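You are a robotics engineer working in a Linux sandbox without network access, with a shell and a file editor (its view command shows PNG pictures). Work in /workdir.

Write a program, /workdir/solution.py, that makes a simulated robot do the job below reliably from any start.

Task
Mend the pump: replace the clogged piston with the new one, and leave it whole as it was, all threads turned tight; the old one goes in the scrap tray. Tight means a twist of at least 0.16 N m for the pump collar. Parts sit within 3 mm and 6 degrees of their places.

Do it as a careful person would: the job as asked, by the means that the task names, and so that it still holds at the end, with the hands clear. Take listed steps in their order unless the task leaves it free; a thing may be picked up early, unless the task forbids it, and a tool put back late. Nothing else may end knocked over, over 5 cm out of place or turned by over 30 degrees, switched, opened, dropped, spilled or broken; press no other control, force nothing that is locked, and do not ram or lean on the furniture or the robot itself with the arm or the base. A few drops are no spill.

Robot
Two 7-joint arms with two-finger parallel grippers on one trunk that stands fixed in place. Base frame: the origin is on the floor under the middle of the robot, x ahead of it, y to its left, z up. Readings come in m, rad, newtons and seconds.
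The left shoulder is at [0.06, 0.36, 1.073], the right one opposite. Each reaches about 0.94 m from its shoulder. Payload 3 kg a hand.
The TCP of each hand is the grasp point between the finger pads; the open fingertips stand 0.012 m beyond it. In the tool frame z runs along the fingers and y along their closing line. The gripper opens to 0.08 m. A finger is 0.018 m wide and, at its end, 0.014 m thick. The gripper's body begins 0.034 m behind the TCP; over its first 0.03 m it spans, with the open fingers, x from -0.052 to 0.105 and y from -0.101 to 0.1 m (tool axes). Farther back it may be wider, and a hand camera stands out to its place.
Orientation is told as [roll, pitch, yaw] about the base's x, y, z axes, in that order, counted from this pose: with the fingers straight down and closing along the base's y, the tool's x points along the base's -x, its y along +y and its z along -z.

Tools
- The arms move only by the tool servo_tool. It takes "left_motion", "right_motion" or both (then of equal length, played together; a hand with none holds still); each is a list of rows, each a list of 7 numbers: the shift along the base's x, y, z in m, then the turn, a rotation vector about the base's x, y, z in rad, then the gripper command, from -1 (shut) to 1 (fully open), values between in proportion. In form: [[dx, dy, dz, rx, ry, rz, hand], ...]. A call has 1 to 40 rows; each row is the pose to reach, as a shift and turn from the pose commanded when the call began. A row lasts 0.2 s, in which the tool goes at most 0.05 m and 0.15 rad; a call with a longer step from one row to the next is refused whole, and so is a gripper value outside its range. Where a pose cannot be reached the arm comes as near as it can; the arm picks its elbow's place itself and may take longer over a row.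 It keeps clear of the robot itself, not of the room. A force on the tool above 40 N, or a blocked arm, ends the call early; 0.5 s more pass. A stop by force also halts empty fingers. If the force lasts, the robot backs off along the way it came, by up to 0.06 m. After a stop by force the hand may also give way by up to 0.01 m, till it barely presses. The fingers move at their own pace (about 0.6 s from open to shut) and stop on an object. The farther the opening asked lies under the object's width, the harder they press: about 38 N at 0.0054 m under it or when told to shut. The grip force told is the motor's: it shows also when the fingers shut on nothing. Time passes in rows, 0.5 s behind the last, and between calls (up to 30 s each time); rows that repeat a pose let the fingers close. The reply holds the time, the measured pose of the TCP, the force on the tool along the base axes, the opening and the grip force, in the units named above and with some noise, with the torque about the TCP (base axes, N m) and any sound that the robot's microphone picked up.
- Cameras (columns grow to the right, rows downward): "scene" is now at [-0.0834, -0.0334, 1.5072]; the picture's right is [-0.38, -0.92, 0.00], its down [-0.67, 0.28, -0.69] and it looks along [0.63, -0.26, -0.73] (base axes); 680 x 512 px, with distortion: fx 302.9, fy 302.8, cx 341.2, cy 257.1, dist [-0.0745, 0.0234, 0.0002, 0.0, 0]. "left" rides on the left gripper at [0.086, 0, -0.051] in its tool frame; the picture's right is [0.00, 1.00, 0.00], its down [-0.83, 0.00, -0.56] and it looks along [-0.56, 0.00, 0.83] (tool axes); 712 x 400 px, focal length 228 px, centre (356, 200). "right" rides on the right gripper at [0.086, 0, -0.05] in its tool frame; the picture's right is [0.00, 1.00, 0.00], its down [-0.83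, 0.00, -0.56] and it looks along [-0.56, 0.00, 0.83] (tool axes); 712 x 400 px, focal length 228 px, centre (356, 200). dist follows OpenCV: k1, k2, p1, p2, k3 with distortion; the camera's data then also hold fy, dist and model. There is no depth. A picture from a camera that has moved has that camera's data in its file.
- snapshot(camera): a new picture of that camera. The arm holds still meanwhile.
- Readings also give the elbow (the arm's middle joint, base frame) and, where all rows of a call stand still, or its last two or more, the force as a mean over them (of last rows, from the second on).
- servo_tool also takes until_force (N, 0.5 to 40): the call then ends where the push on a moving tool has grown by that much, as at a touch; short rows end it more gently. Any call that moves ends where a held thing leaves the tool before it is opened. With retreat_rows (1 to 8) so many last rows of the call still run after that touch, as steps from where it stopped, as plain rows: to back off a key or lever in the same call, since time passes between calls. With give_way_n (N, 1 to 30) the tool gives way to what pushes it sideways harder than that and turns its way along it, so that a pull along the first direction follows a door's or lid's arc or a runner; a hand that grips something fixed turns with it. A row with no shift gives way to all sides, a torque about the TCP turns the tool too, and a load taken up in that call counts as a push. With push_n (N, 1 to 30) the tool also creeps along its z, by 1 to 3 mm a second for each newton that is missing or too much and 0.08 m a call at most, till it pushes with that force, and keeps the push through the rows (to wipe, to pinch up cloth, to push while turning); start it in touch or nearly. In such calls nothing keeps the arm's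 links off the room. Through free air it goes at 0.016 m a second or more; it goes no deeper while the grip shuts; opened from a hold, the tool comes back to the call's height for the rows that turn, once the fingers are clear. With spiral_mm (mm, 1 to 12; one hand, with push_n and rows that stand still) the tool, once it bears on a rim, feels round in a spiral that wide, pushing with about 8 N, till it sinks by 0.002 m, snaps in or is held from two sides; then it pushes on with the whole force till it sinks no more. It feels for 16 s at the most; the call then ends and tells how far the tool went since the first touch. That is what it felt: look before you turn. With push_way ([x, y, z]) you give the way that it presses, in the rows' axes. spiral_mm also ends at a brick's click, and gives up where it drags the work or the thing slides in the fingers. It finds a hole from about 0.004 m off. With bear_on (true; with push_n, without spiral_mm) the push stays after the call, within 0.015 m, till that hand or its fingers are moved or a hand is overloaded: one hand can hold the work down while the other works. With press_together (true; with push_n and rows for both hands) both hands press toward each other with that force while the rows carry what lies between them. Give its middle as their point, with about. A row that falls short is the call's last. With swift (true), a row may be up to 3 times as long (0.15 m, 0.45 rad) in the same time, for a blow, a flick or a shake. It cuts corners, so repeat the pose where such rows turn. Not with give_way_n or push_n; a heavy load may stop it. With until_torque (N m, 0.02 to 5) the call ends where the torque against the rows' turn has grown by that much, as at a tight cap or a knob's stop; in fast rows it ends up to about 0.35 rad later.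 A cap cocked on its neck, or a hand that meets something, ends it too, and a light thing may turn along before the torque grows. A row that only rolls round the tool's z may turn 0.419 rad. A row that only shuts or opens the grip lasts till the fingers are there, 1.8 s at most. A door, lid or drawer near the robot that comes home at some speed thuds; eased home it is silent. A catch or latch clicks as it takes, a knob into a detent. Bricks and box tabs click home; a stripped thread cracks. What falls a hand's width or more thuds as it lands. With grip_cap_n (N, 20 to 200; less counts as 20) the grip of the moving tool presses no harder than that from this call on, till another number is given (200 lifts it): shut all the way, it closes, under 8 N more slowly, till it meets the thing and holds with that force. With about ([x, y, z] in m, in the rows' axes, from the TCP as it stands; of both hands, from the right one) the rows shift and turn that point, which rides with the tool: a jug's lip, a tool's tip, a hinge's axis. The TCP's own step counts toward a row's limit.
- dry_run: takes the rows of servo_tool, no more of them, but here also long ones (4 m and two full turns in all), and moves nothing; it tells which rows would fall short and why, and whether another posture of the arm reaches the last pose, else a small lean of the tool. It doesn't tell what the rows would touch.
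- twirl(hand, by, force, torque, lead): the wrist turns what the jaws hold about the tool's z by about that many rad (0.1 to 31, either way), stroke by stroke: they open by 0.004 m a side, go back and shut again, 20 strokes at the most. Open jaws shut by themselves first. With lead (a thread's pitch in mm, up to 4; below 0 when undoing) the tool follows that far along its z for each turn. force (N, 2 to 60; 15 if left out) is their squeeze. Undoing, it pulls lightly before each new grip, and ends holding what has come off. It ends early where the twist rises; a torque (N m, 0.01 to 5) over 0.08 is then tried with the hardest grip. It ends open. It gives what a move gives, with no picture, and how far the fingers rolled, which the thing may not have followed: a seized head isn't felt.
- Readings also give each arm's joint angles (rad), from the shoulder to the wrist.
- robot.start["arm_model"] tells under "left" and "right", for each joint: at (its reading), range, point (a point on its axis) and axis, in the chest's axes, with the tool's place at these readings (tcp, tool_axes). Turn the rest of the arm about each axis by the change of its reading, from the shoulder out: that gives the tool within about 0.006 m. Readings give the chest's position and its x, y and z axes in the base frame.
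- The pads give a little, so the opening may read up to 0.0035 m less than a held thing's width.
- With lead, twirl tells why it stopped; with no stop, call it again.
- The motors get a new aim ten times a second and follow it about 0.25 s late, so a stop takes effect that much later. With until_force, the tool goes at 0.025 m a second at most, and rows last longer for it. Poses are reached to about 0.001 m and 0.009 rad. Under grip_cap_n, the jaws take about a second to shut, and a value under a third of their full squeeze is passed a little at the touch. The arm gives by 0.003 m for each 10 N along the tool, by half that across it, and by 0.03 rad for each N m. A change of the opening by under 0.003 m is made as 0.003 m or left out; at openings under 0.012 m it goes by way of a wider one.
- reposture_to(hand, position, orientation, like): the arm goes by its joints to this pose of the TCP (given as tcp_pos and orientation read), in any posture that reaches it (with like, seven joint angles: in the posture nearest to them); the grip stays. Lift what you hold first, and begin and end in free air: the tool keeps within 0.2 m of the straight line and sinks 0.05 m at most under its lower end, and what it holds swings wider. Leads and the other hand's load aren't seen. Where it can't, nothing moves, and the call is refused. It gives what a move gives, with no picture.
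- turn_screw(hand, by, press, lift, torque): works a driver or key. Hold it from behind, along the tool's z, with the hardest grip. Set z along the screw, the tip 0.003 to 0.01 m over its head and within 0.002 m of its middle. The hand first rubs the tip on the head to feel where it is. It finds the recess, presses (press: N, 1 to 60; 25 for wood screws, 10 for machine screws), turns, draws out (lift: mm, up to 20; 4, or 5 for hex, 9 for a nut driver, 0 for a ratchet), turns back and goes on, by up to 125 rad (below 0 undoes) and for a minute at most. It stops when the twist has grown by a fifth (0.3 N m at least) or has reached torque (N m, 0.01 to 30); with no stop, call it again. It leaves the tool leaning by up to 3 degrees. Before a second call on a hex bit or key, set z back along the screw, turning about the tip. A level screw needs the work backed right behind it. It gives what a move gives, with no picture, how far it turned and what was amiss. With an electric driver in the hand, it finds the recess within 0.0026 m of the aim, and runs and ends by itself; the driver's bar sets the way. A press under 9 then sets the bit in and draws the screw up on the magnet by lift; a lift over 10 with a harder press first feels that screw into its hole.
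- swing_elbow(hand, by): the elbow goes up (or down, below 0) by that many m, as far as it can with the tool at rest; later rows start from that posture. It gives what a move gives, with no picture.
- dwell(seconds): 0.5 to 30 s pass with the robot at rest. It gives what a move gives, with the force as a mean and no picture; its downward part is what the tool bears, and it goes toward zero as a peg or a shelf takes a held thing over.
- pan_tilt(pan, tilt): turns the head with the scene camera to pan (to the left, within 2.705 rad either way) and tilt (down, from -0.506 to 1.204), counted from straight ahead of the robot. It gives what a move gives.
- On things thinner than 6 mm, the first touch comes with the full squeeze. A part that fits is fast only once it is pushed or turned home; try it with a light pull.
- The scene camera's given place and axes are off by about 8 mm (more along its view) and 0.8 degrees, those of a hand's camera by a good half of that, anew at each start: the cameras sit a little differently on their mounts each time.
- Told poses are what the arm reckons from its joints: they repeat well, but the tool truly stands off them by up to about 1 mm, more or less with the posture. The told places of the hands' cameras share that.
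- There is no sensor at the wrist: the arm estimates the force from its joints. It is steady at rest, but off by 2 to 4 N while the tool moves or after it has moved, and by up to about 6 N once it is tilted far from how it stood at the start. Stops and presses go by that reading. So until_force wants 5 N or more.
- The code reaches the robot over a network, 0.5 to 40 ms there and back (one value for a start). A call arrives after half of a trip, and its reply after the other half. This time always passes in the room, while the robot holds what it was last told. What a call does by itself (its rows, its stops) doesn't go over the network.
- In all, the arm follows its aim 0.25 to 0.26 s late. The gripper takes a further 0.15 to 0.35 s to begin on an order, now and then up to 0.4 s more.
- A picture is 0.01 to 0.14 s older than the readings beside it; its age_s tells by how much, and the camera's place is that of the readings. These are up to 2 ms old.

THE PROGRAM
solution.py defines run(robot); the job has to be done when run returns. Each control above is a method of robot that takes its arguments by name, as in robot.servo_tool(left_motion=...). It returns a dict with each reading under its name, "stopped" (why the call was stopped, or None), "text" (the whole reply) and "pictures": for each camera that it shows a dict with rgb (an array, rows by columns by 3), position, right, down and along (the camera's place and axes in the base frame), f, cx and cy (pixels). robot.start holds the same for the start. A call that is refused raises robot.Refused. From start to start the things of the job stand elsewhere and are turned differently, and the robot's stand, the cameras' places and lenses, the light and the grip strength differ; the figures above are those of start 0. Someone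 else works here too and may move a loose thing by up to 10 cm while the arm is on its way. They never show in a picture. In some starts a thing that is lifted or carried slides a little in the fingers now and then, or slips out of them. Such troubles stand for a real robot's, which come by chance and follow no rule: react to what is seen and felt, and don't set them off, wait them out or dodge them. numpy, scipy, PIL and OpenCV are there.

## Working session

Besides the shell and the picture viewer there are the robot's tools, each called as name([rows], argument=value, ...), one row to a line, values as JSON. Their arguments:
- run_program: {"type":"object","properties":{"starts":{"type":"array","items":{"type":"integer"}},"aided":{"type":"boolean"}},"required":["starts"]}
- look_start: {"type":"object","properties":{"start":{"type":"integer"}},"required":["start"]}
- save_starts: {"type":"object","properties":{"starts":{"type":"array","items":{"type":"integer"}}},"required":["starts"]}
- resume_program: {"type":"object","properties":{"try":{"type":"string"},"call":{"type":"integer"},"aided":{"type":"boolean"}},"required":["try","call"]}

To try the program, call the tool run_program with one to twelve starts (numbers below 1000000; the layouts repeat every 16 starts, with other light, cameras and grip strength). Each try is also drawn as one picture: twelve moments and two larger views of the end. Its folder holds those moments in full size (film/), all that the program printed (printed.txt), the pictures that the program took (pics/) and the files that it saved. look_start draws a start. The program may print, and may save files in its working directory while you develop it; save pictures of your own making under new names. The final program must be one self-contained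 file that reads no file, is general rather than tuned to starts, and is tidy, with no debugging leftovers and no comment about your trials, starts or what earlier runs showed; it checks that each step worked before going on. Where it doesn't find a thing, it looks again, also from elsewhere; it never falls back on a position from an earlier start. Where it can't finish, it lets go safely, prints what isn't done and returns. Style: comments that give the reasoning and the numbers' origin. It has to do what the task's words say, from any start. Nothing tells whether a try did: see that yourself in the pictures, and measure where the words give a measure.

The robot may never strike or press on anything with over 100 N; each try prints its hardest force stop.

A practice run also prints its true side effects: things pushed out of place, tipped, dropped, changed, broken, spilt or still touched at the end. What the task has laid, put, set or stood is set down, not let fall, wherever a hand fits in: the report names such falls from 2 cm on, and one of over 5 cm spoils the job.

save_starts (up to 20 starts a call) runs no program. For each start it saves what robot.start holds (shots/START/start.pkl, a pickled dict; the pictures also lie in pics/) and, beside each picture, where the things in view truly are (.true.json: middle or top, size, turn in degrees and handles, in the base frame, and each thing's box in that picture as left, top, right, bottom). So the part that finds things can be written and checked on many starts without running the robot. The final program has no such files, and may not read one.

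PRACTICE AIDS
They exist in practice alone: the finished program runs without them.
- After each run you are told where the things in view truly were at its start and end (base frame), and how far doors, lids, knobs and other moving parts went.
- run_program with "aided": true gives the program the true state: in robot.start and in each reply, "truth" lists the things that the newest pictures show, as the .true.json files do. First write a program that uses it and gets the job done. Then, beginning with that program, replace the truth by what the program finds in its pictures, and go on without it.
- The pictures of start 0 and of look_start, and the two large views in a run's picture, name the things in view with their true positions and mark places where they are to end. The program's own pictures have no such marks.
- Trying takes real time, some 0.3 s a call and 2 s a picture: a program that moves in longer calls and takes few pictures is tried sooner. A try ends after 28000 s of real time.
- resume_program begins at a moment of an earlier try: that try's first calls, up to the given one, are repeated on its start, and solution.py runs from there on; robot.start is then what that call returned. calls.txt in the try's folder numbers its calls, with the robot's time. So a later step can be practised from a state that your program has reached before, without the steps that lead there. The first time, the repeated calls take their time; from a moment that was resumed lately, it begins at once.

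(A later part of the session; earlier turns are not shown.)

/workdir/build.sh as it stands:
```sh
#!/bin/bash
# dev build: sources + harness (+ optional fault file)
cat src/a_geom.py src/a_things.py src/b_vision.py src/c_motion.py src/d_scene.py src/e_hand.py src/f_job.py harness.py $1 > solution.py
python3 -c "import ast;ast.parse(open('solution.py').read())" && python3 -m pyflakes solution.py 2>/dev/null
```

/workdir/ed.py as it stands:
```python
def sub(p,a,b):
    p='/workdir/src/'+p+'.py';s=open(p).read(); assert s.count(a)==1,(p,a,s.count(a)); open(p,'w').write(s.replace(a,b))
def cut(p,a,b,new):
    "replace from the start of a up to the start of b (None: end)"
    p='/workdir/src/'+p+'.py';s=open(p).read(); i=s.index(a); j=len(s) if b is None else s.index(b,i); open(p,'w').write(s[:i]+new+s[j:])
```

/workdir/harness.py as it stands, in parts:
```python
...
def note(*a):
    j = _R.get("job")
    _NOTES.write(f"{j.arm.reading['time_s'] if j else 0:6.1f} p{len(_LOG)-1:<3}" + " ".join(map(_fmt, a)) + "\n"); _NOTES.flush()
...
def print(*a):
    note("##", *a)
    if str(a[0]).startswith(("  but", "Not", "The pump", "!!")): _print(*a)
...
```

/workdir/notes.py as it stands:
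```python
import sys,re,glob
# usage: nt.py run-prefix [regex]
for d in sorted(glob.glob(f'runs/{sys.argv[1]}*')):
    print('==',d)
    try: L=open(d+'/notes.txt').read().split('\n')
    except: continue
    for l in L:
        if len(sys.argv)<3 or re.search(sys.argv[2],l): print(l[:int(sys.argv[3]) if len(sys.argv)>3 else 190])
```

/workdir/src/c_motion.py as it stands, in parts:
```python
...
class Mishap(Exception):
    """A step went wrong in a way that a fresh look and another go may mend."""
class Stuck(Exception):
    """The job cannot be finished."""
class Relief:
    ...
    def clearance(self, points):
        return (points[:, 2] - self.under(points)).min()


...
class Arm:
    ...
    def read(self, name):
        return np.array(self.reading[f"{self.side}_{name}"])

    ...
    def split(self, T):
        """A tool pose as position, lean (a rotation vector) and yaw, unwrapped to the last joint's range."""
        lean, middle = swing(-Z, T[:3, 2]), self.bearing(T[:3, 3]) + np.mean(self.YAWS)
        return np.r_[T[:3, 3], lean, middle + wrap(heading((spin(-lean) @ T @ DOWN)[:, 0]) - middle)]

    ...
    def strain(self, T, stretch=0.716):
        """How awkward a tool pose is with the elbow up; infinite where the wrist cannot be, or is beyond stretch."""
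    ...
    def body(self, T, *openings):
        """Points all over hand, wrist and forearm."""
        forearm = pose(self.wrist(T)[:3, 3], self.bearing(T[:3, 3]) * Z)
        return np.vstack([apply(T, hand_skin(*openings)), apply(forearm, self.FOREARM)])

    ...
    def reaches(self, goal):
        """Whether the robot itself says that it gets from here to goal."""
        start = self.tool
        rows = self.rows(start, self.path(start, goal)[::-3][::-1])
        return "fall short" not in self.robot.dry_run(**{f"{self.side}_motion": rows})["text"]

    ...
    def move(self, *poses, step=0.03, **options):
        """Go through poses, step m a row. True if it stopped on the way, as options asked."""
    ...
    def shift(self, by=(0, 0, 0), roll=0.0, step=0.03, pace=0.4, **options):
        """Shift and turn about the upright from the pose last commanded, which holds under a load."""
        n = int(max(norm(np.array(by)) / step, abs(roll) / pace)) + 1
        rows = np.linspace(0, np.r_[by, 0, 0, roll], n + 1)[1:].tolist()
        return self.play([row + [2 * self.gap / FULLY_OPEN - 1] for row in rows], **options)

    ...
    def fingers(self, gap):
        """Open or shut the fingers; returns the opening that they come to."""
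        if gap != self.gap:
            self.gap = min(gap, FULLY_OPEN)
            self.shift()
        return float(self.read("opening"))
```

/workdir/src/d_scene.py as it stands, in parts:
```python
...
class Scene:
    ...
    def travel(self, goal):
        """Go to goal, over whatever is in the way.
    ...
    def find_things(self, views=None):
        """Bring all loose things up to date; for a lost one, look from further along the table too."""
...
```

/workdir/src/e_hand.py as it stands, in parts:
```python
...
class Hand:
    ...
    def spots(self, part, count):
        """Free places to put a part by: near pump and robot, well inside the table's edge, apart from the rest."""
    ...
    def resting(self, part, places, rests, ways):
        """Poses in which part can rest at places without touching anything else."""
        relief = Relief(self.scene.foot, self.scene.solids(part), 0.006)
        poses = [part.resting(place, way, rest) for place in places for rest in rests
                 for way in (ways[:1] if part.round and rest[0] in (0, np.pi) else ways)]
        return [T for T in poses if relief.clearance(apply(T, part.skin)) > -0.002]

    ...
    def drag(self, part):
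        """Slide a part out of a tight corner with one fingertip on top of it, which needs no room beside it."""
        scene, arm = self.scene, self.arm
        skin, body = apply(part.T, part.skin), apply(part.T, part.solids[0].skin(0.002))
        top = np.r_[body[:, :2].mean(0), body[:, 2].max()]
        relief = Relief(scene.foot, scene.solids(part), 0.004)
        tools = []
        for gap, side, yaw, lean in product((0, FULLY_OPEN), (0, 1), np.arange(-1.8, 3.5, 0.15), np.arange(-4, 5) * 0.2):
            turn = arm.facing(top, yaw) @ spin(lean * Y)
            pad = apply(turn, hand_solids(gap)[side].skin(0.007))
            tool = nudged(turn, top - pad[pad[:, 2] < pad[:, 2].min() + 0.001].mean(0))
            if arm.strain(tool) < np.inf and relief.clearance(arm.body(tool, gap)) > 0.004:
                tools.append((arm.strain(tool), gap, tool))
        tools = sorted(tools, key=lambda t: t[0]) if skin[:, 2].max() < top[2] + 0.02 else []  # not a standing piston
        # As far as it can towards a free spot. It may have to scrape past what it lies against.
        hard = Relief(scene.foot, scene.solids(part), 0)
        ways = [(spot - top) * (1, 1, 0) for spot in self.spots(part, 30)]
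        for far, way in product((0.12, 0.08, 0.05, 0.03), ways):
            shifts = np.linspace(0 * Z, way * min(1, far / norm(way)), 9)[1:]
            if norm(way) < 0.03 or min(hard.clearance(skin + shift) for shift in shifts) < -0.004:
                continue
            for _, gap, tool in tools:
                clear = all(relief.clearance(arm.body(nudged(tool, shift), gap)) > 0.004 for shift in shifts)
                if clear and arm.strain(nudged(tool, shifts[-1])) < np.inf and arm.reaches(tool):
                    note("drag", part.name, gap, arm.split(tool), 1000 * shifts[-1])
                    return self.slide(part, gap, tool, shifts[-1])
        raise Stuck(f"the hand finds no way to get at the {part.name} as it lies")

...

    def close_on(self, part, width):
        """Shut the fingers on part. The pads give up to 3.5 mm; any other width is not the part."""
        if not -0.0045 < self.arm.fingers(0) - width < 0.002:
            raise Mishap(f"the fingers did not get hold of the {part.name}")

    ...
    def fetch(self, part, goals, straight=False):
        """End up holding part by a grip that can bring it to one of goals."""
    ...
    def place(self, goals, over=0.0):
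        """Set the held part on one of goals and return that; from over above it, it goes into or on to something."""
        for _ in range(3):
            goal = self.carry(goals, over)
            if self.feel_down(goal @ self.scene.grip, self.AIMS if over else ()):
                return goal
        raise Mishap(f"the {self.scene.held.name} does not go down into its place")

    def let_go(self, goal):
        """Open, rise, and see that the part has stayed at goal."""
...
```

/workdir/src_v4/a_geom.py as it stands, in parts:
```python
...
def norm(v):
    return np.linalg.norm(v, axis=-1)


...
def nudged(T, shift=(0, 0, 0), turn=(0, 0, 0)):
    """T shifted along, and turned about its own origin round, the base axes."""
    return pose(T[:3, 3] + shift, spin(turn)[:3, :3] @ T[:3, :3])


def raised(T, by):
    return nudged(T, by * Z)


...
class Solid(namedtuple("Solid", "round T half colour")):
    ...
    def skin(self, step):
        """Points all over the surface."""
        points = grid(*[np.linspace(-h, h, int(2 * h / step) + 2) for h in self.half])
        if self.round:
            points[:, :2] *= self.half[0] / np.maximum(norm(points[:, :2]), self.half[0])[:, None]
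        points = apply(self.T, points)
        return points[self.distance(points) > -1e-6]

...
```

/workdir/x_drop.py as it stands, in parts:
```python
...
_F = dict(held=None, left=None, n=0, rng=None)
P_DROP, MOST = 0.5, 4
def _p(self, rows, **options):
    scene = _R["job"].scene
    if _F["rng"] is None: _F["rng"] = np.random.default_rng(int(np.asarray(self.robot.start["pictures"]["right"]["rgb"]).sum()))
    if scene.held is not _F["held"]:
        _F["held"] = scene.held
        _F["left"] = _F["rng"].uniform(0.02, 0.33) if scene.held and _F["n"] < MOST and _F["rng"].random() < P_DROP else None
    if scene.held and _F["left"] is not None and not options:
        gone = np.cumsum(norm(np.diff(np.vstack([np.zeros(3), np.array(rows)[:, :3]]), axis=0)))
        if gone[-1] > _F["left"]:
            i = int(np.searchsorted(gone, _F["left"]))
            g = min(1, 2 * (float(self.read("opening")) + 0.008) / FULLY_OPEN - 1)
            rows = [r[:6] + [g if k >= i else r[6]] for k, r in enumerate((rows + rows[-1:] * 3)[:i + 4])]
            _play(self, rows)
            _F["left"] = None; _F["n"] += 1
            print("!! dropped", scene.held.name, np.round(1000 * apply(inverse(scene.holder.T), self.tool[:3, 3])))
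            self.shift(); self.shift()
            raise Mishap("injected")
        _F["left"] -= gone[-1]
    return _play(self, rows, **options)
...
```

run_program(starts=[64,66,71,76], aided=true)

```text
start 64: the program ran to its end; ended at 607 s after 347 calls; force stops 1, the hardest at 40 N; side effects: none; picture: runs/029_start64/film.png
truly, at the start (base frame, m): new piston middle [0.851, -0.356, 0.782], turned -106.0 degrees; pump collar middle [0.75, -0.21, 0.834], turned 0.0 degrees; pump head middle [0.75, -0.23, 0.884], turned 0.0 degrees; clogged piston middle [0.75, -0.21, 0.84], turned 0.0 degrees; scrap top [0.49, -0.21, 0.744], turned 0.0 degrees; leaflet middle [0.671, -0.022, 0.873], turned 1.0 degrees; splash guard middle [0.41, 0.343, 0.793], turned -180.0 degrees; scrap tray middle [0.49, -0.21, 0.755], turned 0.0 degrees; leaflet middle [0.705, 0.201, 0.873], turned -180.0 degrees; splash guard middle [0.41, 0.378, 0.793], turned -180.0 degrees; splash guard middle [0.41, 0.412, 0.793], turned -180.0 degrees
truly, at the end (base frame, m): new piston middle [0.751, -0.21, 0.841], turned -87.0 degrees; pump collar middle [0.75, -0.21, 0.834], turned -141.0 degrees; pump head middle [0.75, -0.23, 0.884], turned 0.0 degrees; clogged piston middle [0.49, -0.211, 0.786], turned 10.0 degrees; scrap top [0.49, -0.21, 0.744], turned 0.0 degrees; leaflet middle [0.671, -0.022, 0.873], turned 1.0 degrees; scrap tray middle [0.49, -0.21, 0.755], turned 0.0 degrees; splash guard middle [0.41, 0.447, 0.793], turned -180.0 degrees; splash guard middle [0.41, 0.412, 0.793], turned -180.0 degrees; splash guard middle [0.41, 0.378, 0.793], turned -180.0 degrees; splash guard middle [0.41, 0.343, 0.793], turned -180.0 degrees
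!! turning head [ 1.6 -1.3]
  but: stopped in row 3 (right hand): the force on the tool passed its limit at 40 N (the readings are from after the stop); the commanded pose is now the measured one
!! turning collar [1.6 0. ]
!! turned
The pump is mended and the clogged piston is in the scrap tray.

start 66: the program ran to its end; ended at 900 s after 477 calls; force stops 1, the hardest at 40 N; side effects: none; picture: runs/029_start66/film.png
truly, at the start (base frame, m): new piston middle [0.891, -0.462, 0.782], turned 105.0 degrees; pump collar middle [0.7, -0.29, 0.834], turned -45.0 degrees; pump head middle [0.686, -0.304, 0.884], turned -45.0 degrees; clogged piston middle [0.7, -0.29, 0.84], turned -45.0 degrees; scrap top [0.516, -0.106, 0.744], turned -45.0 degrees; leaflet middle [0.791, -0.128, 0.873], turned -46.0 degrees; scrap tray middle [0.516, -0.106, 0.755], turned -45.0 degrees
truly, at the end (base frame, m): new piston middle [0.7, -0.29, 0.84], turned -44.0 degrees; pump collar middle [0.7, -0.29, 0.834], turned -92.0 degrees; pump head middle [0.686, -0.304, 0.884], turned -45.0 degrees; clogged piston middle [0.518, -0.103, 0.786], turned -25.0 degrees; scrap top [0.516, -0.106, 0.744], turned -45.0 degrees; leaflet middle [0.791, -0.128, 0.873], turned -46.0 degrees; scrap tray middle [0.516, -0.106, 0.755], turned -45.0 degrees
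!! turning head [ 1.6 -1.3]
  but: stopped in row 2 (right hand): the force on the tool passed its limit at 40 N (the readings are from after the stop); the commanded pose is now the measured one
!! turning collar [1.6 0. ]
  but: the collar has not stayed where it was put
  but: the collar sits badly in the fingers
  but: the collar has not stayed where it was put
The pump is mended and the clogged piston is in the scrap tray.

start 71: the program ran to its end; ended at 912 s after 460 calls; force stops 1, the hardest at 40 N; side effects: none; picture: runs/029_start71/film.png
truly, at the start (base frame, m): new piston middle [0.771, -0.29, 0.782], turned 175.0 degrees; pump collar middle [0.7, -0.21, 0.834], turned 0.0 degrees; pump head middle [0.7, -0.23, 0.884], turned 0.0 degrees; clogged piston middle [0.7, -0.21, 0.84], turned 0.0 degrees; scrap top [0.44, -0.21, 0.744], turned 0.0 degrees; leaflet middle [0.6, -0.017, 0.873], turned 1.0 degrees; leaflet middle [0.655, 0.201, 0.873], turned -180.0 degrees; scrap tray middle [0.44, -0.21, 0.755], turned 0.0 degrees; splash guard middle [0.36, 0.343, 0.793], turned -180.0 degrees; splash guard middle [0.36, 0.378, 0.793], turned -180.0 degrees
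truly, at the end (base frame, m): new piston middle [0.7, -0.21, 0.841], turned -154.0 degrees; pump collar middle [0.7, -0.21, 0.834], turned -58.0 degrees; pump head middle [0.7, -0.23, 0.884], turned 0.0 degrees; clogged piston middle [0.439, -0.211, 0.786], turned 10.0 degrees; scrap top [0.44, -0.21, 0.744], turned 0.0 degrees; leaflet middle [0.6, -0.017, 0.873], turned 1.0 degrees; scrap tray middle [0.44, -0.21, 0.755], turned 0.0 degrees; splash guard middle [0.36, 0.447, 0.793], turned -180.0 degrees; splash guard middle [0.36, 0.412, 0.793], turned -180.0 degrees; splash guard middle [0.36, 0.378, 0.793], turned -180.0 degrees; splash guard middle [0.36, 0.343, 0.793], turned -180.0 degrees
!! turning head [1.6 1.3]
  but: stopped in row 3 (right hand): the force on the tool passed its limit at 40 N (the readings are from after the stop); the commanded pose is now the measured one
!! turning collar [3.1 0. ]
!! turned
The pump is mended and the clogged piston is in the scrap tray.

start 76: the program ran to its end; ended at 907 s after 467 calls; force stops 1, the hardest at 40 N; side effects: none; picture: runs/029_start76/film.png
truly, at the start (base frame, m): new piston middle [0.81, -0.057, 0.782], turned 133.0 degrees; pump collar middle [0.7, -0.01, 0.834], turned 0.0 degrees; pump head middle [0.7, -0.03, 0.884], turned 0.0 degrees; clogged piston middle [0.7, -0.01, 0.84], turned 0.0 degrees; scrap top [0.44, -0.01, 0.744], turned 0.0 degrees; leaflet middle [0.621, 0.176, 0.873], turned 2.0 degrees; leaflet middle [0.655, 0.401, 0.873], turned -180.0 degrees; scrap tray middle [0.44, -0.01, 0.755], turned 0.0 degrees
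truly, at the end (base frame, m): new piston middle [0.7, -0.01, 0.841], turned 41.0 degrees; pump collar middle [0.7, -0.01, 0.834], turned 101.0 degrees; pump head middle [0.7, -0.03, 0.884], turned 0.0 degrees; clogged piston middle [0.439, -0.008, 0.786], turned 10.0 degrees; scrap top [0.44, -0.01, 0.744], turned 0.0 degrees; leaflet middle [0.621, 0.176, 0.873], turned 2.0 degrees; scrap tray middle [0.44, -0.01, 0.755], turned 0.0 degrees; splash guard middle [0.36, 0.543, 0.793], turned -180.0 degrees; splash guard middle [0.36, 0.578, 0.793], turned -180.0 degrees; splash guard middle [0.36, 0.612, 0.793], turned -180.0 degrees; splash guard middle [0.36, 0.647, 0.793], turned -180.0 degrees
!! turning head [3.1 0. ]
  but: stopped in row 8 (right hand): the force on the tool passed its limit at 40 N (the readings are from after the stop); the commanded pose is now the measured one
!! turning collar [3.1 0. ]
  but: the collar has not stayed where it was put
The pump is mended and the clogged piston is in the scrap tray.
```

```bash
cd /workdir; for s in 64 71 76; do python3 notes.py 029_start$s "" 190 | sed -n '/turning head/,/get clear/p' | cut -c1-170; done;  python3 notes.py 029_start66 "collar" 150 | sed -n '/turning collar/,/tighten/p' | grep -v "check collar 0.[0-3]"
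```

```text
 103.4 p12 ## !! turning head [ 1.6 -1.3]
 103.4 p12 stops [inf inf inf inf inf inf]
 103.4 p12 drag head 0 [ 0.63 -0.33  0.77  0.    0.    0.    0.37] [48.46 -9.54 -0.  ]
 139.8 p12 touched [ 0.64 -0.12  3.68] [-1.7  1.   1. ]
 140.6 p12 > stopped in row 3 (right hand): the force on the tool passed its limit at 40 N (the readings are from after the stop); the commanded pose is now the me
 141.7 p12 ##   but: stopped in row 3 (right hand): the force on the tool passed its limit at 40 N (the readings are from after the stop); the commanded pose is now the m
 141.7 p12 ## get clear
 104.1 p12 ## !! turning head [1.6 1.3]
 104.1 p12 stops [inf inf inf inf inf inf]
 104.1 p12 drag head 0 [ 0.58 -0.33  0.77  0.    0.    0.    0.38] [ 50.62 -10.11  -0.  ]
 140.3 p12 touched [-0.   -0.01  3.79] [-0.7  0.5  0.6]
 143.8 p12 slid [50.1  -9.11  3.59] [-4.   0.8  6.1]
 166.4 p16 check scrap tray 0.78 <438.5 -210.2 740.4 lean 0.2 to -162 x -0.0> moved [ 0.33 -0.11  0.2 ]
 166.4 p16 check collar 0.95 <699.0 -209.4 822.3 lean 1.1 to -48 x 0.1> moved [-0.05  0.03 -0.36]
 166.4 p16 check head 0.76 <615.5 -327.8 739.6 lean 0.0 to -41 x -148.0> moved [-8.82  1.97 -0.02]
 166.4 p16 check new piston 0.78 <770.6 -289.8 739.4 lean 0.1 to 151 x 68.9> moved [ 0.2  -0.11 -0.21]
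 166.4 p16 stops [inf inf inf inf inf inf]
 166.4 p16 drag head 0 [ 0.62 -0.33  0.77  0.    0.    0.    0.36] [-41.19   7.96  -0.  ]
 208.3 p16 touched [0.24 0.08 3.82] [-0.3  1.1 -1.5]
 211.4 p16 slid [-40.86   7.68   3.72] [ 2.4 -0.9  3.9]
 234.3 p20 check scrap tray 0.79 <438.4 -210.1 740.4 lean 0.3 to -162 x -0.1> moved [-0.14  0.14  0.03]
 234.3 p20 check collar 0.94 <698.9 -209.5 822.4 lean 1.0 to -8 x 0.2> moved [-0.11 -0.08  0.14]
 234.3 p20 check head 0.86 <583.1 -322.1 739.2 lean 0.1 to -128 x -148.9> moved [ 8.79 -2.27 -0.38]
 234.3 p20 check new piston 0.82 <770.6 -289.8 739.2 lean 0.1 to 168 x 69.0> moved [-0.08  0.08 -0.2 ]
 234.3 p20 stops [inf inf inf inf inf inf]
 234.3 p20 drag head 0 [ 0.59 -0.33  0.77  0.    0.    0.    0.37] [41.23 -7.66 -0.  ]
 275.7 p20 touched [ 0.16 -0.04  4.19] [-0.2  0.7 -1.9]
 276.5 p20 > stopped in row 3 (right hand): the force on the tool passed its limit at 40 N (the readings are from after the stop); the commanded pose is now the me
 277.5 p20 ##   but: stopped in row 3 (right hand): the force on the tool passed its limit at 40 N (the readings are from after the stop); the commanded pose is now the m
 277.5 p20 ## get clear
  99.7 p12 ## !! turning head [3.1 0. ]
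  99.7 p12 stops [inf inf inf inf inf inf]
  99.7 p12 drag head 0 [ 0.58 -0.12  0.77  0.    0.    0.    0.74] [ 50.73 -10.22  -0.  ]
 136.1 p12 touched [0.27 0.31 3.37] [-1.1  0.1  0.6]
 139.6 p12 slid [49.67 -9.79  3.47] [-2.2  1.7  6.7]
 161.6 p16 check scrap tray 0.85 <439.3 -10.7 740.4 lean 0.2 to -162 x -179.8> moved [-0.06 -0.01  0.14]
 161.6 p16 check collar 0.90 <699.7 -9.4 823.3 lean 0.9 to -15 x 0.2> moved [-0.14  0.02 -0.26]
 161.6 p16 check head 0.89 <613.1 -127.5 740.0 lean 0.0 to 136 x -147.2> moved [-12.16   2.01  -0.06]
 161.6 p16 check new piston 0.81 <810.9 -56.6 740.2 lean 0.1 to 96 x 125.9> moved [-0.06 -0.08  0.1 ]
 161.6 p16 stops [inf inf inf inf inf inf]
 161.6 p16 drag head 0 [ 0.62 -0.13  0.77  0.    0.    0.    0.7 ] [-37.87   7.84  -0.  ]
 203.1 p16 touched [0.53 1.02 3.44] [ 0.1 -0.1  0. ]
 205.9 p16 slid [-37.57   8.72   3.54] [3.7 0.2 3.8]
 228.0 p20 check scrap tray 0.86 <439.4 -10.8 740.3 lean 0.2 to -161 x -179.7> moved [ 0.1  -0.18 -0.15]
 228.0 p20 check collar 0.89 <699.8 -9.5 823.3 lean 0.7 to -21 x 0.2> moved [ 0.08 -0.19 -0.05]
 228.0 p20 check head 0.90 <581.0 -119.8 739.7 lean 0.1 to 178 x -149.1> moved [ 5.81 -0.2  -0.21]
 228.0 p20 check new piston 0.83 <811.1 -56.9 740.2 lean 0.2 to 105 x 126.0> moved [ 0.24 -0.26 -0.03]
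 228.0 p20 stops [inf inf inf inf inf inf]
 228.0 p20 drag head 0 [ 0.59 -0.13  0.77  0.    0.    0.    0.73] [44.23 -9.64 -0.  ]
 269.2 p20 touched [ 0.9  -0.47  3.74] [ 0.6 -1.8  2. ]
 269.9 p20 > stopped in row 8 (right hand): the force on the tool passed its limit at 40 N (the readings are from after the stop); the commanded pose is now the me
 271.9 p20 ##   but: stopped in row 8 (right hand): the force on the tool passed its limit at 40 N (the readings are from after the stop); the commanded pose is now the m
 271.9 p20 ## get clear
 261.8 p19 ## !! turning collar [1.6 0. ]
 269.8 p20 check collar 0.74 <598.4 -362.4 738.7 lean 0.1 to -61 x 9.9> moved [1.63 0.69 0.13]
 282.4 p21 held collar 0.52 0.00 free 0.88 [0.85 0.39 2.04] [-0.3   4.88  0.14]
 286.2 p22 held collar 0.85 -0.93 free 0.91 [-0.3  -0.74  0.17] [-0.44  0.02  0.26]
 291.7 p22 lowered collar [ 0.68 -0.32 -1.81] [0. 0.]
 294.6 p23 ##   but: the collar has not stayed where it was put
 315.9 p27 way round collar 0.90 0.45 <659.6 -420.1 758.8 lean 180.0 to -150 x 57.3>
 315.9 p27 find collar 0.90 <659.6 -420.1 758.8 lean 180.0 to -150 x 57.3>
 337.7 p30 check collar 0.84 <661.0 -420.1 759.3 lean 179.9 to -179 x 57.2> moved [1.31 0.01 0.41]
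 337.7 p30 way round collar 0.84 0.60 <661.0 -420.1 759.3 lean 179.8 to 176 x 57.2>
 414.8 p38 ## put the collar on
 453.8 p39 check collar 0.99 <660.3 -419.4 760.1 lean 179.8 to 175 x 77.2> moved [-0.72  0.72  0.76]
 473.9 p40 held collar 0.90 0.00 free 0.93 [-0.8   0.06 -0.7 ] [-0.02 -2.01 -0.01]
 479.4 p40 lowered collar [ 0.1  -0.05 -0.7 ] [0. 0.]
 482.3 p41 check collar 0.86 <689.5 -452.3 768.0 lean 92.4 to 163 x -16.6> moved [-1.4  -1.64  1.68]
 522.3 p42 check collar 0.69 <691.8 -452.9 766.6 lean 90.8 to 163 x 163.2> moved [ 2.3  -0.6  -1.42]
 536.0 p43 held collar 0.70 0.00 free 0.99 [ 4.05 -0.03 -0.94] [-0.04 -8.97 -0.06]
 536.0 p43 ##   but: the collar sits badly in the fingers
 552.7 p44 ##   but: the collar has not stayed where it was put
 574.1 p48 way round collar 0.92 0.45 <555.3 -362.6 758.9 lean 180.0 to -110 x 129.4>
 574.1 p48 find collar 0.92 <555.3 -362.6 758.9 lean 180.0 to -110 x 129.4>
 597.9 p51 check collar 0.81 <556.6 -362.9 759.6 lean 180.0 to -164 x 129.4> moved [ 1.26 -0.35  0.66]
 597.9 p51 way round collar 0.81 0.58 <556.6 -362.9 759.6 lean 179.9 to -166 x 129.4>
 597.9 p51 ## put the collar on
 634.1 p52 check collar 0.86 <555.8 -362.3 760.2 lean 179.9 to -170 x 99.4> moved [-0.79  0.64  0.56]
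 652.3 p53 held collar 0.93 0.00 free 0.93 [-0.26 -0.52 -0.23] [ 0.1  -0.85  0.01]
 657.6 p53 lowered collar [ 0.5  -0.35 -0.  ] [0. 0.]
 660.5 p54 check collar 0.82 <690.7 -450.9 768.1 lean 93.6 to 163 x -16.8> moved [-0.16 -0.16  1.77]
 700.7 p55 check collar 0.68 <692.9 -451.3 766.6 lean 90.7 to 164 x 164.8> moved [ 2.22 -0.42 -1.55]
 714.3 p56 held collar 0.89 0.00 free 0.99 [-0.09 -0.23 -1.55] [ 0.08 14.    0.02]
 720.0 p56 lowered collar [-0.13 -1.12 -1.89] [0. 0.]
 722.8 p57 check collar 1.00 <681.2 -447.1 739.7 lean 0.0 to -155 x -106.2> moved [-0.82  0.99 -0.12]
 731.1 p58 check collar 0.78 <681.5 -448.1 738.7 lean 0.0 to -38 x 13.8> moved [ 0.35 -1.   -0.94]
 746.7 p59 held collar 0.88 0.00 free 0.86 [-1.19 -0.46 -0.67] [-0.35  0.37  0.  ]
 757.9 p59 lowered collar [-0.06  0.08 -0.4 ] [0. 0.]
 760.8 p60 check collar 0.85 <699.9 -289.9 831.7 lean 1.1 to -6 x 24.7> moved [ 0.    0.02 -0.64]
 760.8 p60 ## tighten the collar
```

```bash
cd /workdir; python3 - <<'EOF'
from ed import *
cut('e_hand','''        for far, way in product((0.12, 0.08, 0.05, 0.03), ways):''','''    def close_on''','''        for far, way in product((0.11, 0.08, 0.05, 0.03), ways):
            shifts = np.linspace(0 * Z, way * min(1, far / norm(way)), 9)
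            if norm(way) < 0.03 or min(hard.clearance(skin + shift) for shift in shifts[1:]) < -0.004:
                continue
            behind = -0.008 * abs(part.T[2, 2]) * way / norm(way)  # pressed behind its middle, it does not tip
            for _, gap, tool in tools:
                path = [nudged(tool, behind + shift) for shift in shifts]
                if all(relief.clearance(arm.body(T, gap)) > 0.004 and arm.strain(T) < np.inf for T in path):
                    if arm.reaches(path[0]):
                        note("drag", part.name, gap, arm.split(tool), 1000 * shifts[-1])
                        return self.slide(part, gap, path[0], shifts[-1])
        raise Stuck(f"the hand finds no way to get at the {part.name} as it lies")

    def slide(self, part, gap, tool, by):
        scene, arm = self.scene, self.arm
        arm.fingers(gap)
        scene.travel(raised(tool, 0.02))
        if not arm.move(raised(tool, -0.006), step=0.002, until_force=5):
            raise Mishap(f"the fingertip does not feel the {part.name}")
        note("touched", 1000 * (arm.tool - tool)[:3, 3], arm.read("contact_force"))
        arm.shift(by, step=0.003, push_n=6, push_way=[0, 0, -1])
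        note("slid", 1000 * (arm.tool - tool)[:3, 3], arm.read("contact_force"))
        part.T = nudged(part.T, by)
        arm.shift(self.HOVER * Z, step=0.01)
        scene.find_things()

''')
sub('e_hand','''        top = np.r_[body[:, :2].mean(0), body[:, 2].max()]
''','''        top = np.r_[body[:, :2].mean(0), skin[norm(skin[:, :2] - body[:, :2].mean(0)) < 0.015, 2].max()]
''')
sub('e_hand',"if skin[:, 2].max() < top[2] + 0.02 else []","if skin[:, 2].max() < body[:, 2].max() + 0.02 else []")
EOF
cat > x_flip.py <<'EOF'

# ---- fault injection: the parked head is turned over, and dragged ----
_put_by = Hand.put_by
_DONE = set()
def _pb(self, by_feel=False):
    part = self.scene.held
    _put_by(self, by_feel)
    if part.name == "head" and part.name not in _DONE and not by_feel:
        _DONE.add(part.name)
        rng = np.random.default_rng(int(np.asarray(self.arm.robot.start["pictures"]["right"]["rgb"]).sum()) + len(_DONE))
        self.drag(part)
        roll = rng.choice([1.33, -1.33])
        for lean in (np.pi / 2, np.pi)[:rng.integers(1, 3)]:
            opts = [(p, w) for p in self.spots(part, 3) for w in np.arange(16) * np.pi / 8 if self.resting(part, [p], [(lean, roll)], [w])]
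            goals = [part.resting(p, w, (lean - 0.3, roll)) for p, w in opts]
            print("!! turning", np.round((lean, roll), 1))
            self.fetch(part, goals)
            g = self.place(goals)
            p, w = opts[[np.allclose(g, T) for T in goals].index(True)]
            self.let_go(part.resting(p, w, (lean, roll)))
            self.drag(part)
        print("!! turned")
Hand.put_by = _pb
EOF
./build.sh x_flip.py
```

```text
(no output)
```

run_program(starts=[64,66,71,76], aided=true)

```text
start 64: the program ran to its end; ended at 818 s after 447 calls; force stops 1, the hardest at 40 N; side effects: none; picture: runs/030_start64/film.png
truly, at the start (base frame, m): new piston middle [0.851, -0.356, 0.782], turned -106.0 degrees; pump collar middle [0.75, -0.21, 0.834], turned 0.0 degrees; pump head middle [0.75, -0.23, 0.884], turned 0.0 degrees; clogged piston middle [0.75, -0.21, 0.84], turned 0.0 degrees; scrap top [0.49, -0.21, 0.744], turned 0.0 degrees; leaflet middle [0.671, -0.022, 0.873], turned 1.0 degrees; splash guard middle [0.41, 0.343, 0.793], turned -180.0 degrees; scrap tray middle [0.49, -0.21, 0.755], turned 0.0 degrees; leaflet middle [0.705, 0.201, 0.873], turned -180.0 degrees; splash guard middle [0.41, 0.378, 0.793], turned -180.0 degrees; splash guard middle [0.41, 0.412, 0.793], turned -180.0 degrees
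truly, at the end (base frame, m): new piston middle [0.749, -0.21, 0.841], turned -95.0 degrees; pump collar middle [0.75, -0.21, 0.834], turned -151.0 degrees; pump head middle [0.75, -0.23, 0.884], turned 0.0 degrees; clogged piston middle [0.488, -0.212, 0.755], turned 6.0 degrees; scrap top [0.49, -0.21, 0.744], turned 0.0 degrees; leaflet middle [0.671, -0.022, 0.873], turned 1.0 degrees; scrap tray middle [0.49, -0.21, 0.755], turned 0.0 degrees; splash guard middle [0.41, 0.447, 0.793], turned -180.0 degrees; splash guard middle [0.41, 0.412, 0.793], turned -180.0 degrees; splash guard middle [0.41, 0.378, 0.793], turned -180.0 degrees; splash guard middle [0.41, 0.343, 0.793], turned -180.0 degrees
!! turning [ 1.6 -1.3]
  but: stopped in row 9 (right hand): the force on the tool passed its limit at 40 N (the readings are from after the stop); the commanded pose is now the measured one
  but: stopped in row 18 (right hand): the held thing left the tool; the commanded pose is now the measured one
The pump is mended and the clogged piston is in the scrap tray.

start 66: the program ran to its end; ended at 620 s after 351 calls; force stops 1, the hardest at 40 N; side effects: none; picture: runs/030_start66/film.png
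truly, at the start (base frame, m): new piston middle [0.891, -0.462, 0.782], turned 105.0 degrees; pump collar middle [0.7, -0.29, 0.834], turned -45.0 degrees; pump head middle [0.686, -0.304, 0.884], turned -45.0 degrees; clogged piston middle [0.7, -0.29, 0.84], turned -45.0 degrees; scrap top [0.516, -0.106, 0.744], turned -45.0 degrees; leaflet middle [0.791, -0.128, 0.873], turned -46.0 degrees; scrap tray middle [0.516, -0.106, 0.755], turned -45.0 degrees
truly, at the end (base frame, m): new piston middle [0.7, -0.29, 0.84], turned -40.0 degrees; pump collar middle [0.7, -0.29, 0.834], turned 170.0 degrees; pump head middle [0.686, -0.304, 0.884], turned -45.0 degrees; clogged piston middle [0.518, -0.104, 0.786], turned -25.0 degrees; scrap top [0.516, -0.106, 0.744], turned -45.0 degrees; leaflet middle [0.791, -0.128, 0.873], turned -46.0 degrees; scrap tray middle [0.516, -0.106, 0.755], turned -45.0 degrees
!! turning [ 1.6 -1.3]
  but: stopped in row 4 (right hand): the force on the tool passed its limit at 40 N (the readings are from after the stop); the commanded pose is now the measured one
The pump is mended and the clogged piston is in the scrap tray.

start 71: the program ran to its end; ended at 640 s after 364 calls; force stops 1, the hardest at 40 N; side effects: none; picture: runs/030_start71/film.png
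truly, at the start (base frame, m): new piston middle [0.771, -0.29, 0.782], turned 175.0 degrees; pump collar middle [0.7, -0.21, 0.834], turned 0.0 degrees; pump head middle [0.7, -0.23, 0.884], turned 0.0 degrees; clogged piston middle [0.7, -0.21, 0.84], turned 0.0 degrees; scrap top [0.44, -0.21, 0.744], turned 0.0 degrees; leaflet middle [0.6, -0.017, 0.873], turned 1.0 degrees; leaflet middle [0.655, 0.201, 0.873], turned -180.0 degrees; scrap tray middle [0.44, -0.21, 0.755], turned 0.0 degrees; splash guard middle [0.36, 0.343, 0.793], turned -180.0 degrees; splash guard middle [0.36, 0.378, 0.793], turned -180.0 degrees
truly, at the end (base frame, m): new piston middle [0.699, -0.21, 0.841], turned -159.0 degrees; pump collar middle [0.7, -0.21, 0.834], turned -149.0 degrees; pump head middle [0.7, -0.23, 0.884], turned 0.0 degrees; clogged piston middle [0.439, -0.21, 0.786], turned 10.0 degrees; scrap top [0.44, -0.21, 0.744], turned 0.0 degrees; leaflet middle [0.6, -0.017, 0.873], turned 1.0 degrees; scrap tray middle [0.44, -0.21, 0.755], turned 0.0 degrees; splash guard middle [0.36, 0.447, 0.793], turned -180.0 degrees; splash guard middle [0.36, 0.412, 0.793], turned -180.0 degrees; splash guard middle [0.36, 0.378, 0.793], turned -180.0 degrees; splash guard middle [0.36, 0.343, 0.793], turned -180.0 degrees
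!! turning [ 1.6 -1.3]
  but: stopped in row 16 (right hand): the force on the tool passed its limit at 40 N (the readings are from after the stop); the commanded pose is now the measured one
The pump is mended and the clogged piston is in the scrap tray.

start 76: the program ran to its end; ended at 1099 s after 598 calls; force stops 0; side effects: none; picture: runs/030_start76/film.png
truly, at the start (base frame, m): new piston middle [0.81, -0.057, 0.782], turned 133.0 degrees; pump collar middle [0.7, -0.01, 0.834], turned 0.0 degrees; pump head middle [0.7, -0.03, 0.884], turned 0.0 degrees; clogged piston middle [0.7, -0.01, 0.84], turned 0.0 degrees; scrap top [0.44, -0.01, 0.744], turned 0.0 degrees; leaflet middle [0.621, 0.176, 0.873], turned 2.0 degrees; leaflet middle [0.655, 0.401, 0.873], turned -180.0 degrees; scrap tray middle [0.44, -0.01, 0.755], turned 0.0 degrees
truly, at the end (base frame, m): new piston middle [0.7, -0.009, 0.841], turned 38.0 degrees; pump collar middle [0.7, -0.01, 0.834], turned -144.0 degrees; pump head middle [0.7, -0.03, 0.884], turned 0.0 degrees; clogged piston middle [0.44, -0.008, 0.786], turned 4.0 degrees; scrap top [0.44, -0.01, 0.744], turned 0.0 degrees; leaflet middle [0.621, 0.176, 0.873], turned 2.0 degrees; scrap tray middle [0.44, -0.01, 0.755], turned 0.0 degrees; splash guard middle [0.36, 0.543, 0.793], turned -180.0 degrees; splash guard middle [0.36, 0.578, 0.793], turned -180.0 degrees; splash guard middle [0.36, 0.612, 0.793], turned -180.0 degrees; splash guard middle [0.36, 0.647, 0.793], turned -180.0 degrees
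!! turning [1.6 1.3]
  but: the head could not be brought into a good grip
The pump is mended and the clogged piston is in the scrap tray.
```

```bash
cd /workdir; python3 notes.py 030 "drag|touched|slid|but:|!!|check head .*moved \[.*[0-9][0-9]\.|press the" 130
```

```text
== runs/030_start64
 106.0 p12 drag head 0 [ 0.63 -0.33  0.78  0.    0.    0.    0.37] [49.06 -9.67 -0.  ]
 114.1 p12 touched [ 0.37 -0.06  0.66] [-1.1 -0.6  1.1]
 118.0 p12 slid [ 49.27 -10.16   0.46] [-3.3 -0.6  5.4]
 140.8 p16 ## !! turning [ 1.6 -1.3]
 140.8 p16 drag head 0 [ 0.68 -0.34  0.78  0.    0.    0.    0.35] [-48.36  10.42  -0.  ]
 182.5 p16 touched [0.35 0.11 0.75] [-0.3 -0.3  1.3]
 186.5 p16 slid [-48.15  10.31   0.65] [-0.7 -0.3  5.9]
 209.5 p20 drag head 0 [ 0.63 -0.33  0.78  0.    0.    0.    0.37] [47.67 -8.98 -0.  ]
 251.6 p20 touched [0.3  0.39 0.89] [-0.8 -0.6 -0.2]
 255.5 p20 slid [48.3  -8.71  0.99] [-3.2 -0.2  5.6]
 278.1 p24 drag head 0 [ 0.68 -0.34  0.78  0.    0.    0.    0.35] [-50.78   9.77  -0.  ]
 320.1 p24 touched [ 0.59 -0.41  0.96] [-0.7 -0.1  0.5]
 324.3 p24 slid [-50.01   9.69   0.86] [ 0.7 -0.9  5.8]
 347.1 p28 drag head 0 [ 0.63 -0.33  0.78  0.    0.    0.    0.37] [49.58 -9.84 -0.  ]
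 388.9 p28 touched [-0.02 -0.15  1.03] [-0.9  0.6  0.5]
 391.2 p28 ##   but: stopped in row 9 (right hand): the force on the tool passed its limit at 40 N (the readings are from after th
 415.4 p32 check head 0.87 <647.2 -324.7 738.9 lean 0.1 to -148 x -150.7> moved [21.12 -3.45 -0.1 ]
 531.0 p36 ##   but: stopped in row 18 (right hand): the held thing left the tool; the commanded pose is now the measured one
 762.5 p56 ## press the head on
== runs/030_start66
 104.8 p12 drag head 0 [ 0.54 -0.29  0.78  0.    0.    0.    0.45] [ 30.63 -40.46  -0.  ]
 112.8 p12 touched [-0.05  0.71  0.2 ] [-0.9  0.6 -0.8]
 116.8 p12 slid [ 30.85 -38.89   0.3 ] [-2.7  2.   4.4]
 139.2 p16 ## !! turning [ 1.6 -1.3]
 139.2 p16 drag head 0 [ 0.57 -0.33  0.78  0.    0.    0.    0.36] [-30.39  38.46  -0.  ]
 180.8 p16 touched [0.23 0.25 0.06] [-0.7 -1.1  0.4]
 184.7 p16 slid [-28.97  36.85   0.26] [ 0.8 -2.   6.9]
 207.2 p20 drag head 0 [ 0.54 -0.3   0.78  0.    0.    0.    0.44] [ 29.92 -36.74  -0.  ]
 249.1 p20 touched [0.21 0.33 0.14] [-0.2 -0.6 -0.3]
 250.2 p20 ##   but: stopped in row 4 (right hand): the force on the tool passed its limit at 40 N (the readings are from after th
 564.8 p40 ## press the head on
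== runs/030_start71
 106.4 p12 drag head 0 [ 0.58 -0.33  0.78  0.    0.    0.    0.38] [51.06 -9.58 -0.  ]
 114.1 p12 touched [0.06 0.4  0.39] [-1.   1.5  0.2]
 118.3 p12 slid [50.96 -8.8   0.19] [-5.   0.8  7. ]
 140.9 p16 ## !! turning [ 1.6 -1.3]
 140.9 p16 drag head 0 [ 0.63 -0.34  0.78  0.    0.    0.    0.35] [-49.13  10.    -0.  ]
 182.8 p16 touched [0.88 0.2  0.62] [-0.9  0.4 -0.1]
 186.7 p16 slid [-48.02   9.5    0.32] [ 2.6 -0.6  4.7]
 210.1 p20 drag head 0 [ 0.58 -0.33  0.78  0.    0.    0.    0.37] [48.55 -8.18 -0.  ]
 252.1 p20 touched [0.2  0.27 0.93] [-0.4  0.6 -0.9]
 255.8 p20 ##   but: stopped in row 16 (right hand): the force on the tool passed its limit at 40 N (the readings are from after t
 279.6 p24 check head 0.22 <584.9 -332.5 739.4 lean 0.1 to -107 x -158.1> moved [  8.93 -10.85   0.  ]
 585.2 p43 ## press the head on
== runs/030_start76
 100.9 p12 drag head 0 [ 0.58 -0.12  0.78  0.    0.    0.    0.74] [ 50.71 -10.5   -0.  ]
 108.9 p12 touched [0.37 0.48 0.38] [-1.1  0.   1.7]
 113.0 p12 slid [50.57 -9.32  0.18] [-2.   2.   5.2]
 135.3 p16 ## !! turning [1.6 1.3]
 135.3 p16 drag head 0 [ 0.63 -0.14  0.78  0.    0.    0.    0.69] [-50.62  10.64  -0.  ]
 177.1 p16 touched [0.82 0.39 0.71] [ 1.7 -0.4  1.1]
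 181.2 p16 slid [-49.28  10.29   0.61] [ 5.  -0.7  5.1]
 203.7 p20 drag head 0 [ 0.58 -0.13  0.78  0.    0.    0.    0.73] [49.73 -8.56 -0.  ]
 245.5 p20 touched [0.07 0.   0.6 ] [-0.2  0.2  0.4]
 249.4 p20 slid [49.37 -8.4   0.5 ] [-2.   1.8  5.3]
 271.2 p24 drag head 0 [ 0.63 -0.13  0.78  0.    0.    0.    0.69] [-49.22   9.29  -0.  ]
 312.8 p24 touched [0.27 0.36 0.44] [ 0.7 -0.3  0.6]
 316.8 p24 slid [-47.23   9.56   0.54] [4.3 0.  3.3]
 339.2 p28 drag head 0 [ 0.58 -0.13  0.78  0.    0.    0.    0.73] [47.82 -9.22 -0.  ]
 380.9 p28 touched [0.43 0.58 0.69] [0.2 0.1 1.2]
 384.8 p28 slid [47.83 -8.72  0.59] [-2.9  0.7  6.7]
 406.9 p32 drag head 0 [ 0.63 -0.14  0.78  0.    0.    0.    0.69] [-49.83   9.53  -0.  ]
 448.8 p32 touched [ 0.58 -0.07  0.59] [0.  1.3 0.9]
 452.7 p32 slid [-48.12   8.83   0.29] [3.5 0.  6.5]
 475.1 p36 drag head 0 [ 0.58 -0.13  0.78  0.    0.    0.    0.73] [48.61 -9.16 -0.  ]
 516.9 p36 touched [0.12 0.28 0.54] [ 1.1 -0.1  1.5]
 520.8 p36 slid [48.72 -8.12  0.84] [-2.9  1.6  6.8]
 542.9 p40 drag head 0 [ 0.63 -0.13  0.78  0.    0.    0.    0.69] [-49.06   8.58  -0.  ]
 584.7 p40 touched [0.31 0.14 0.54] [0.  0.3 0.4]
 588.6 p40 slid [-48.89   9.14   0.64] [0.  0.4 6.4]
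 611.0 p44 drag head 0 [ 0.58 -0.13  0.78  0.    0.    0.    0.73] [46.1  -9.49 -0.  ]
 652.4 p44 touched [-0.01  0.02  0.79] [ 1.4 -0.7  1.3]
 656.1 p44 slid [45.99 -8.18  0.89] [-2.3  1.   5.8]
 678.5 p48 ##   but: the head could not be brought into a good grip
1046.6 p71 ## press the head on
```

```bash
cd /workdir; python3 - <<'EOF'
from ed import *
sub('e_hand',"push_n=6, push_way","push_n=5, push_way")
s=open('/workdir/x_drop.py').read()
s=s.replace('P_DROP, MOST = 0.5, 4','P_DROP, MOST = 1.0, 2').replace('uniform(0.02, 0.33) if scene.held and','uniform(0.02, 0.14) if scene.held and scene.held.name == ("head", "collar", "")[_F["n"]] and')
open('/workdir/x_drop2.py','w').write(s)
EOF
./build.sh x_drop2.py
```

```text
(no output)
```

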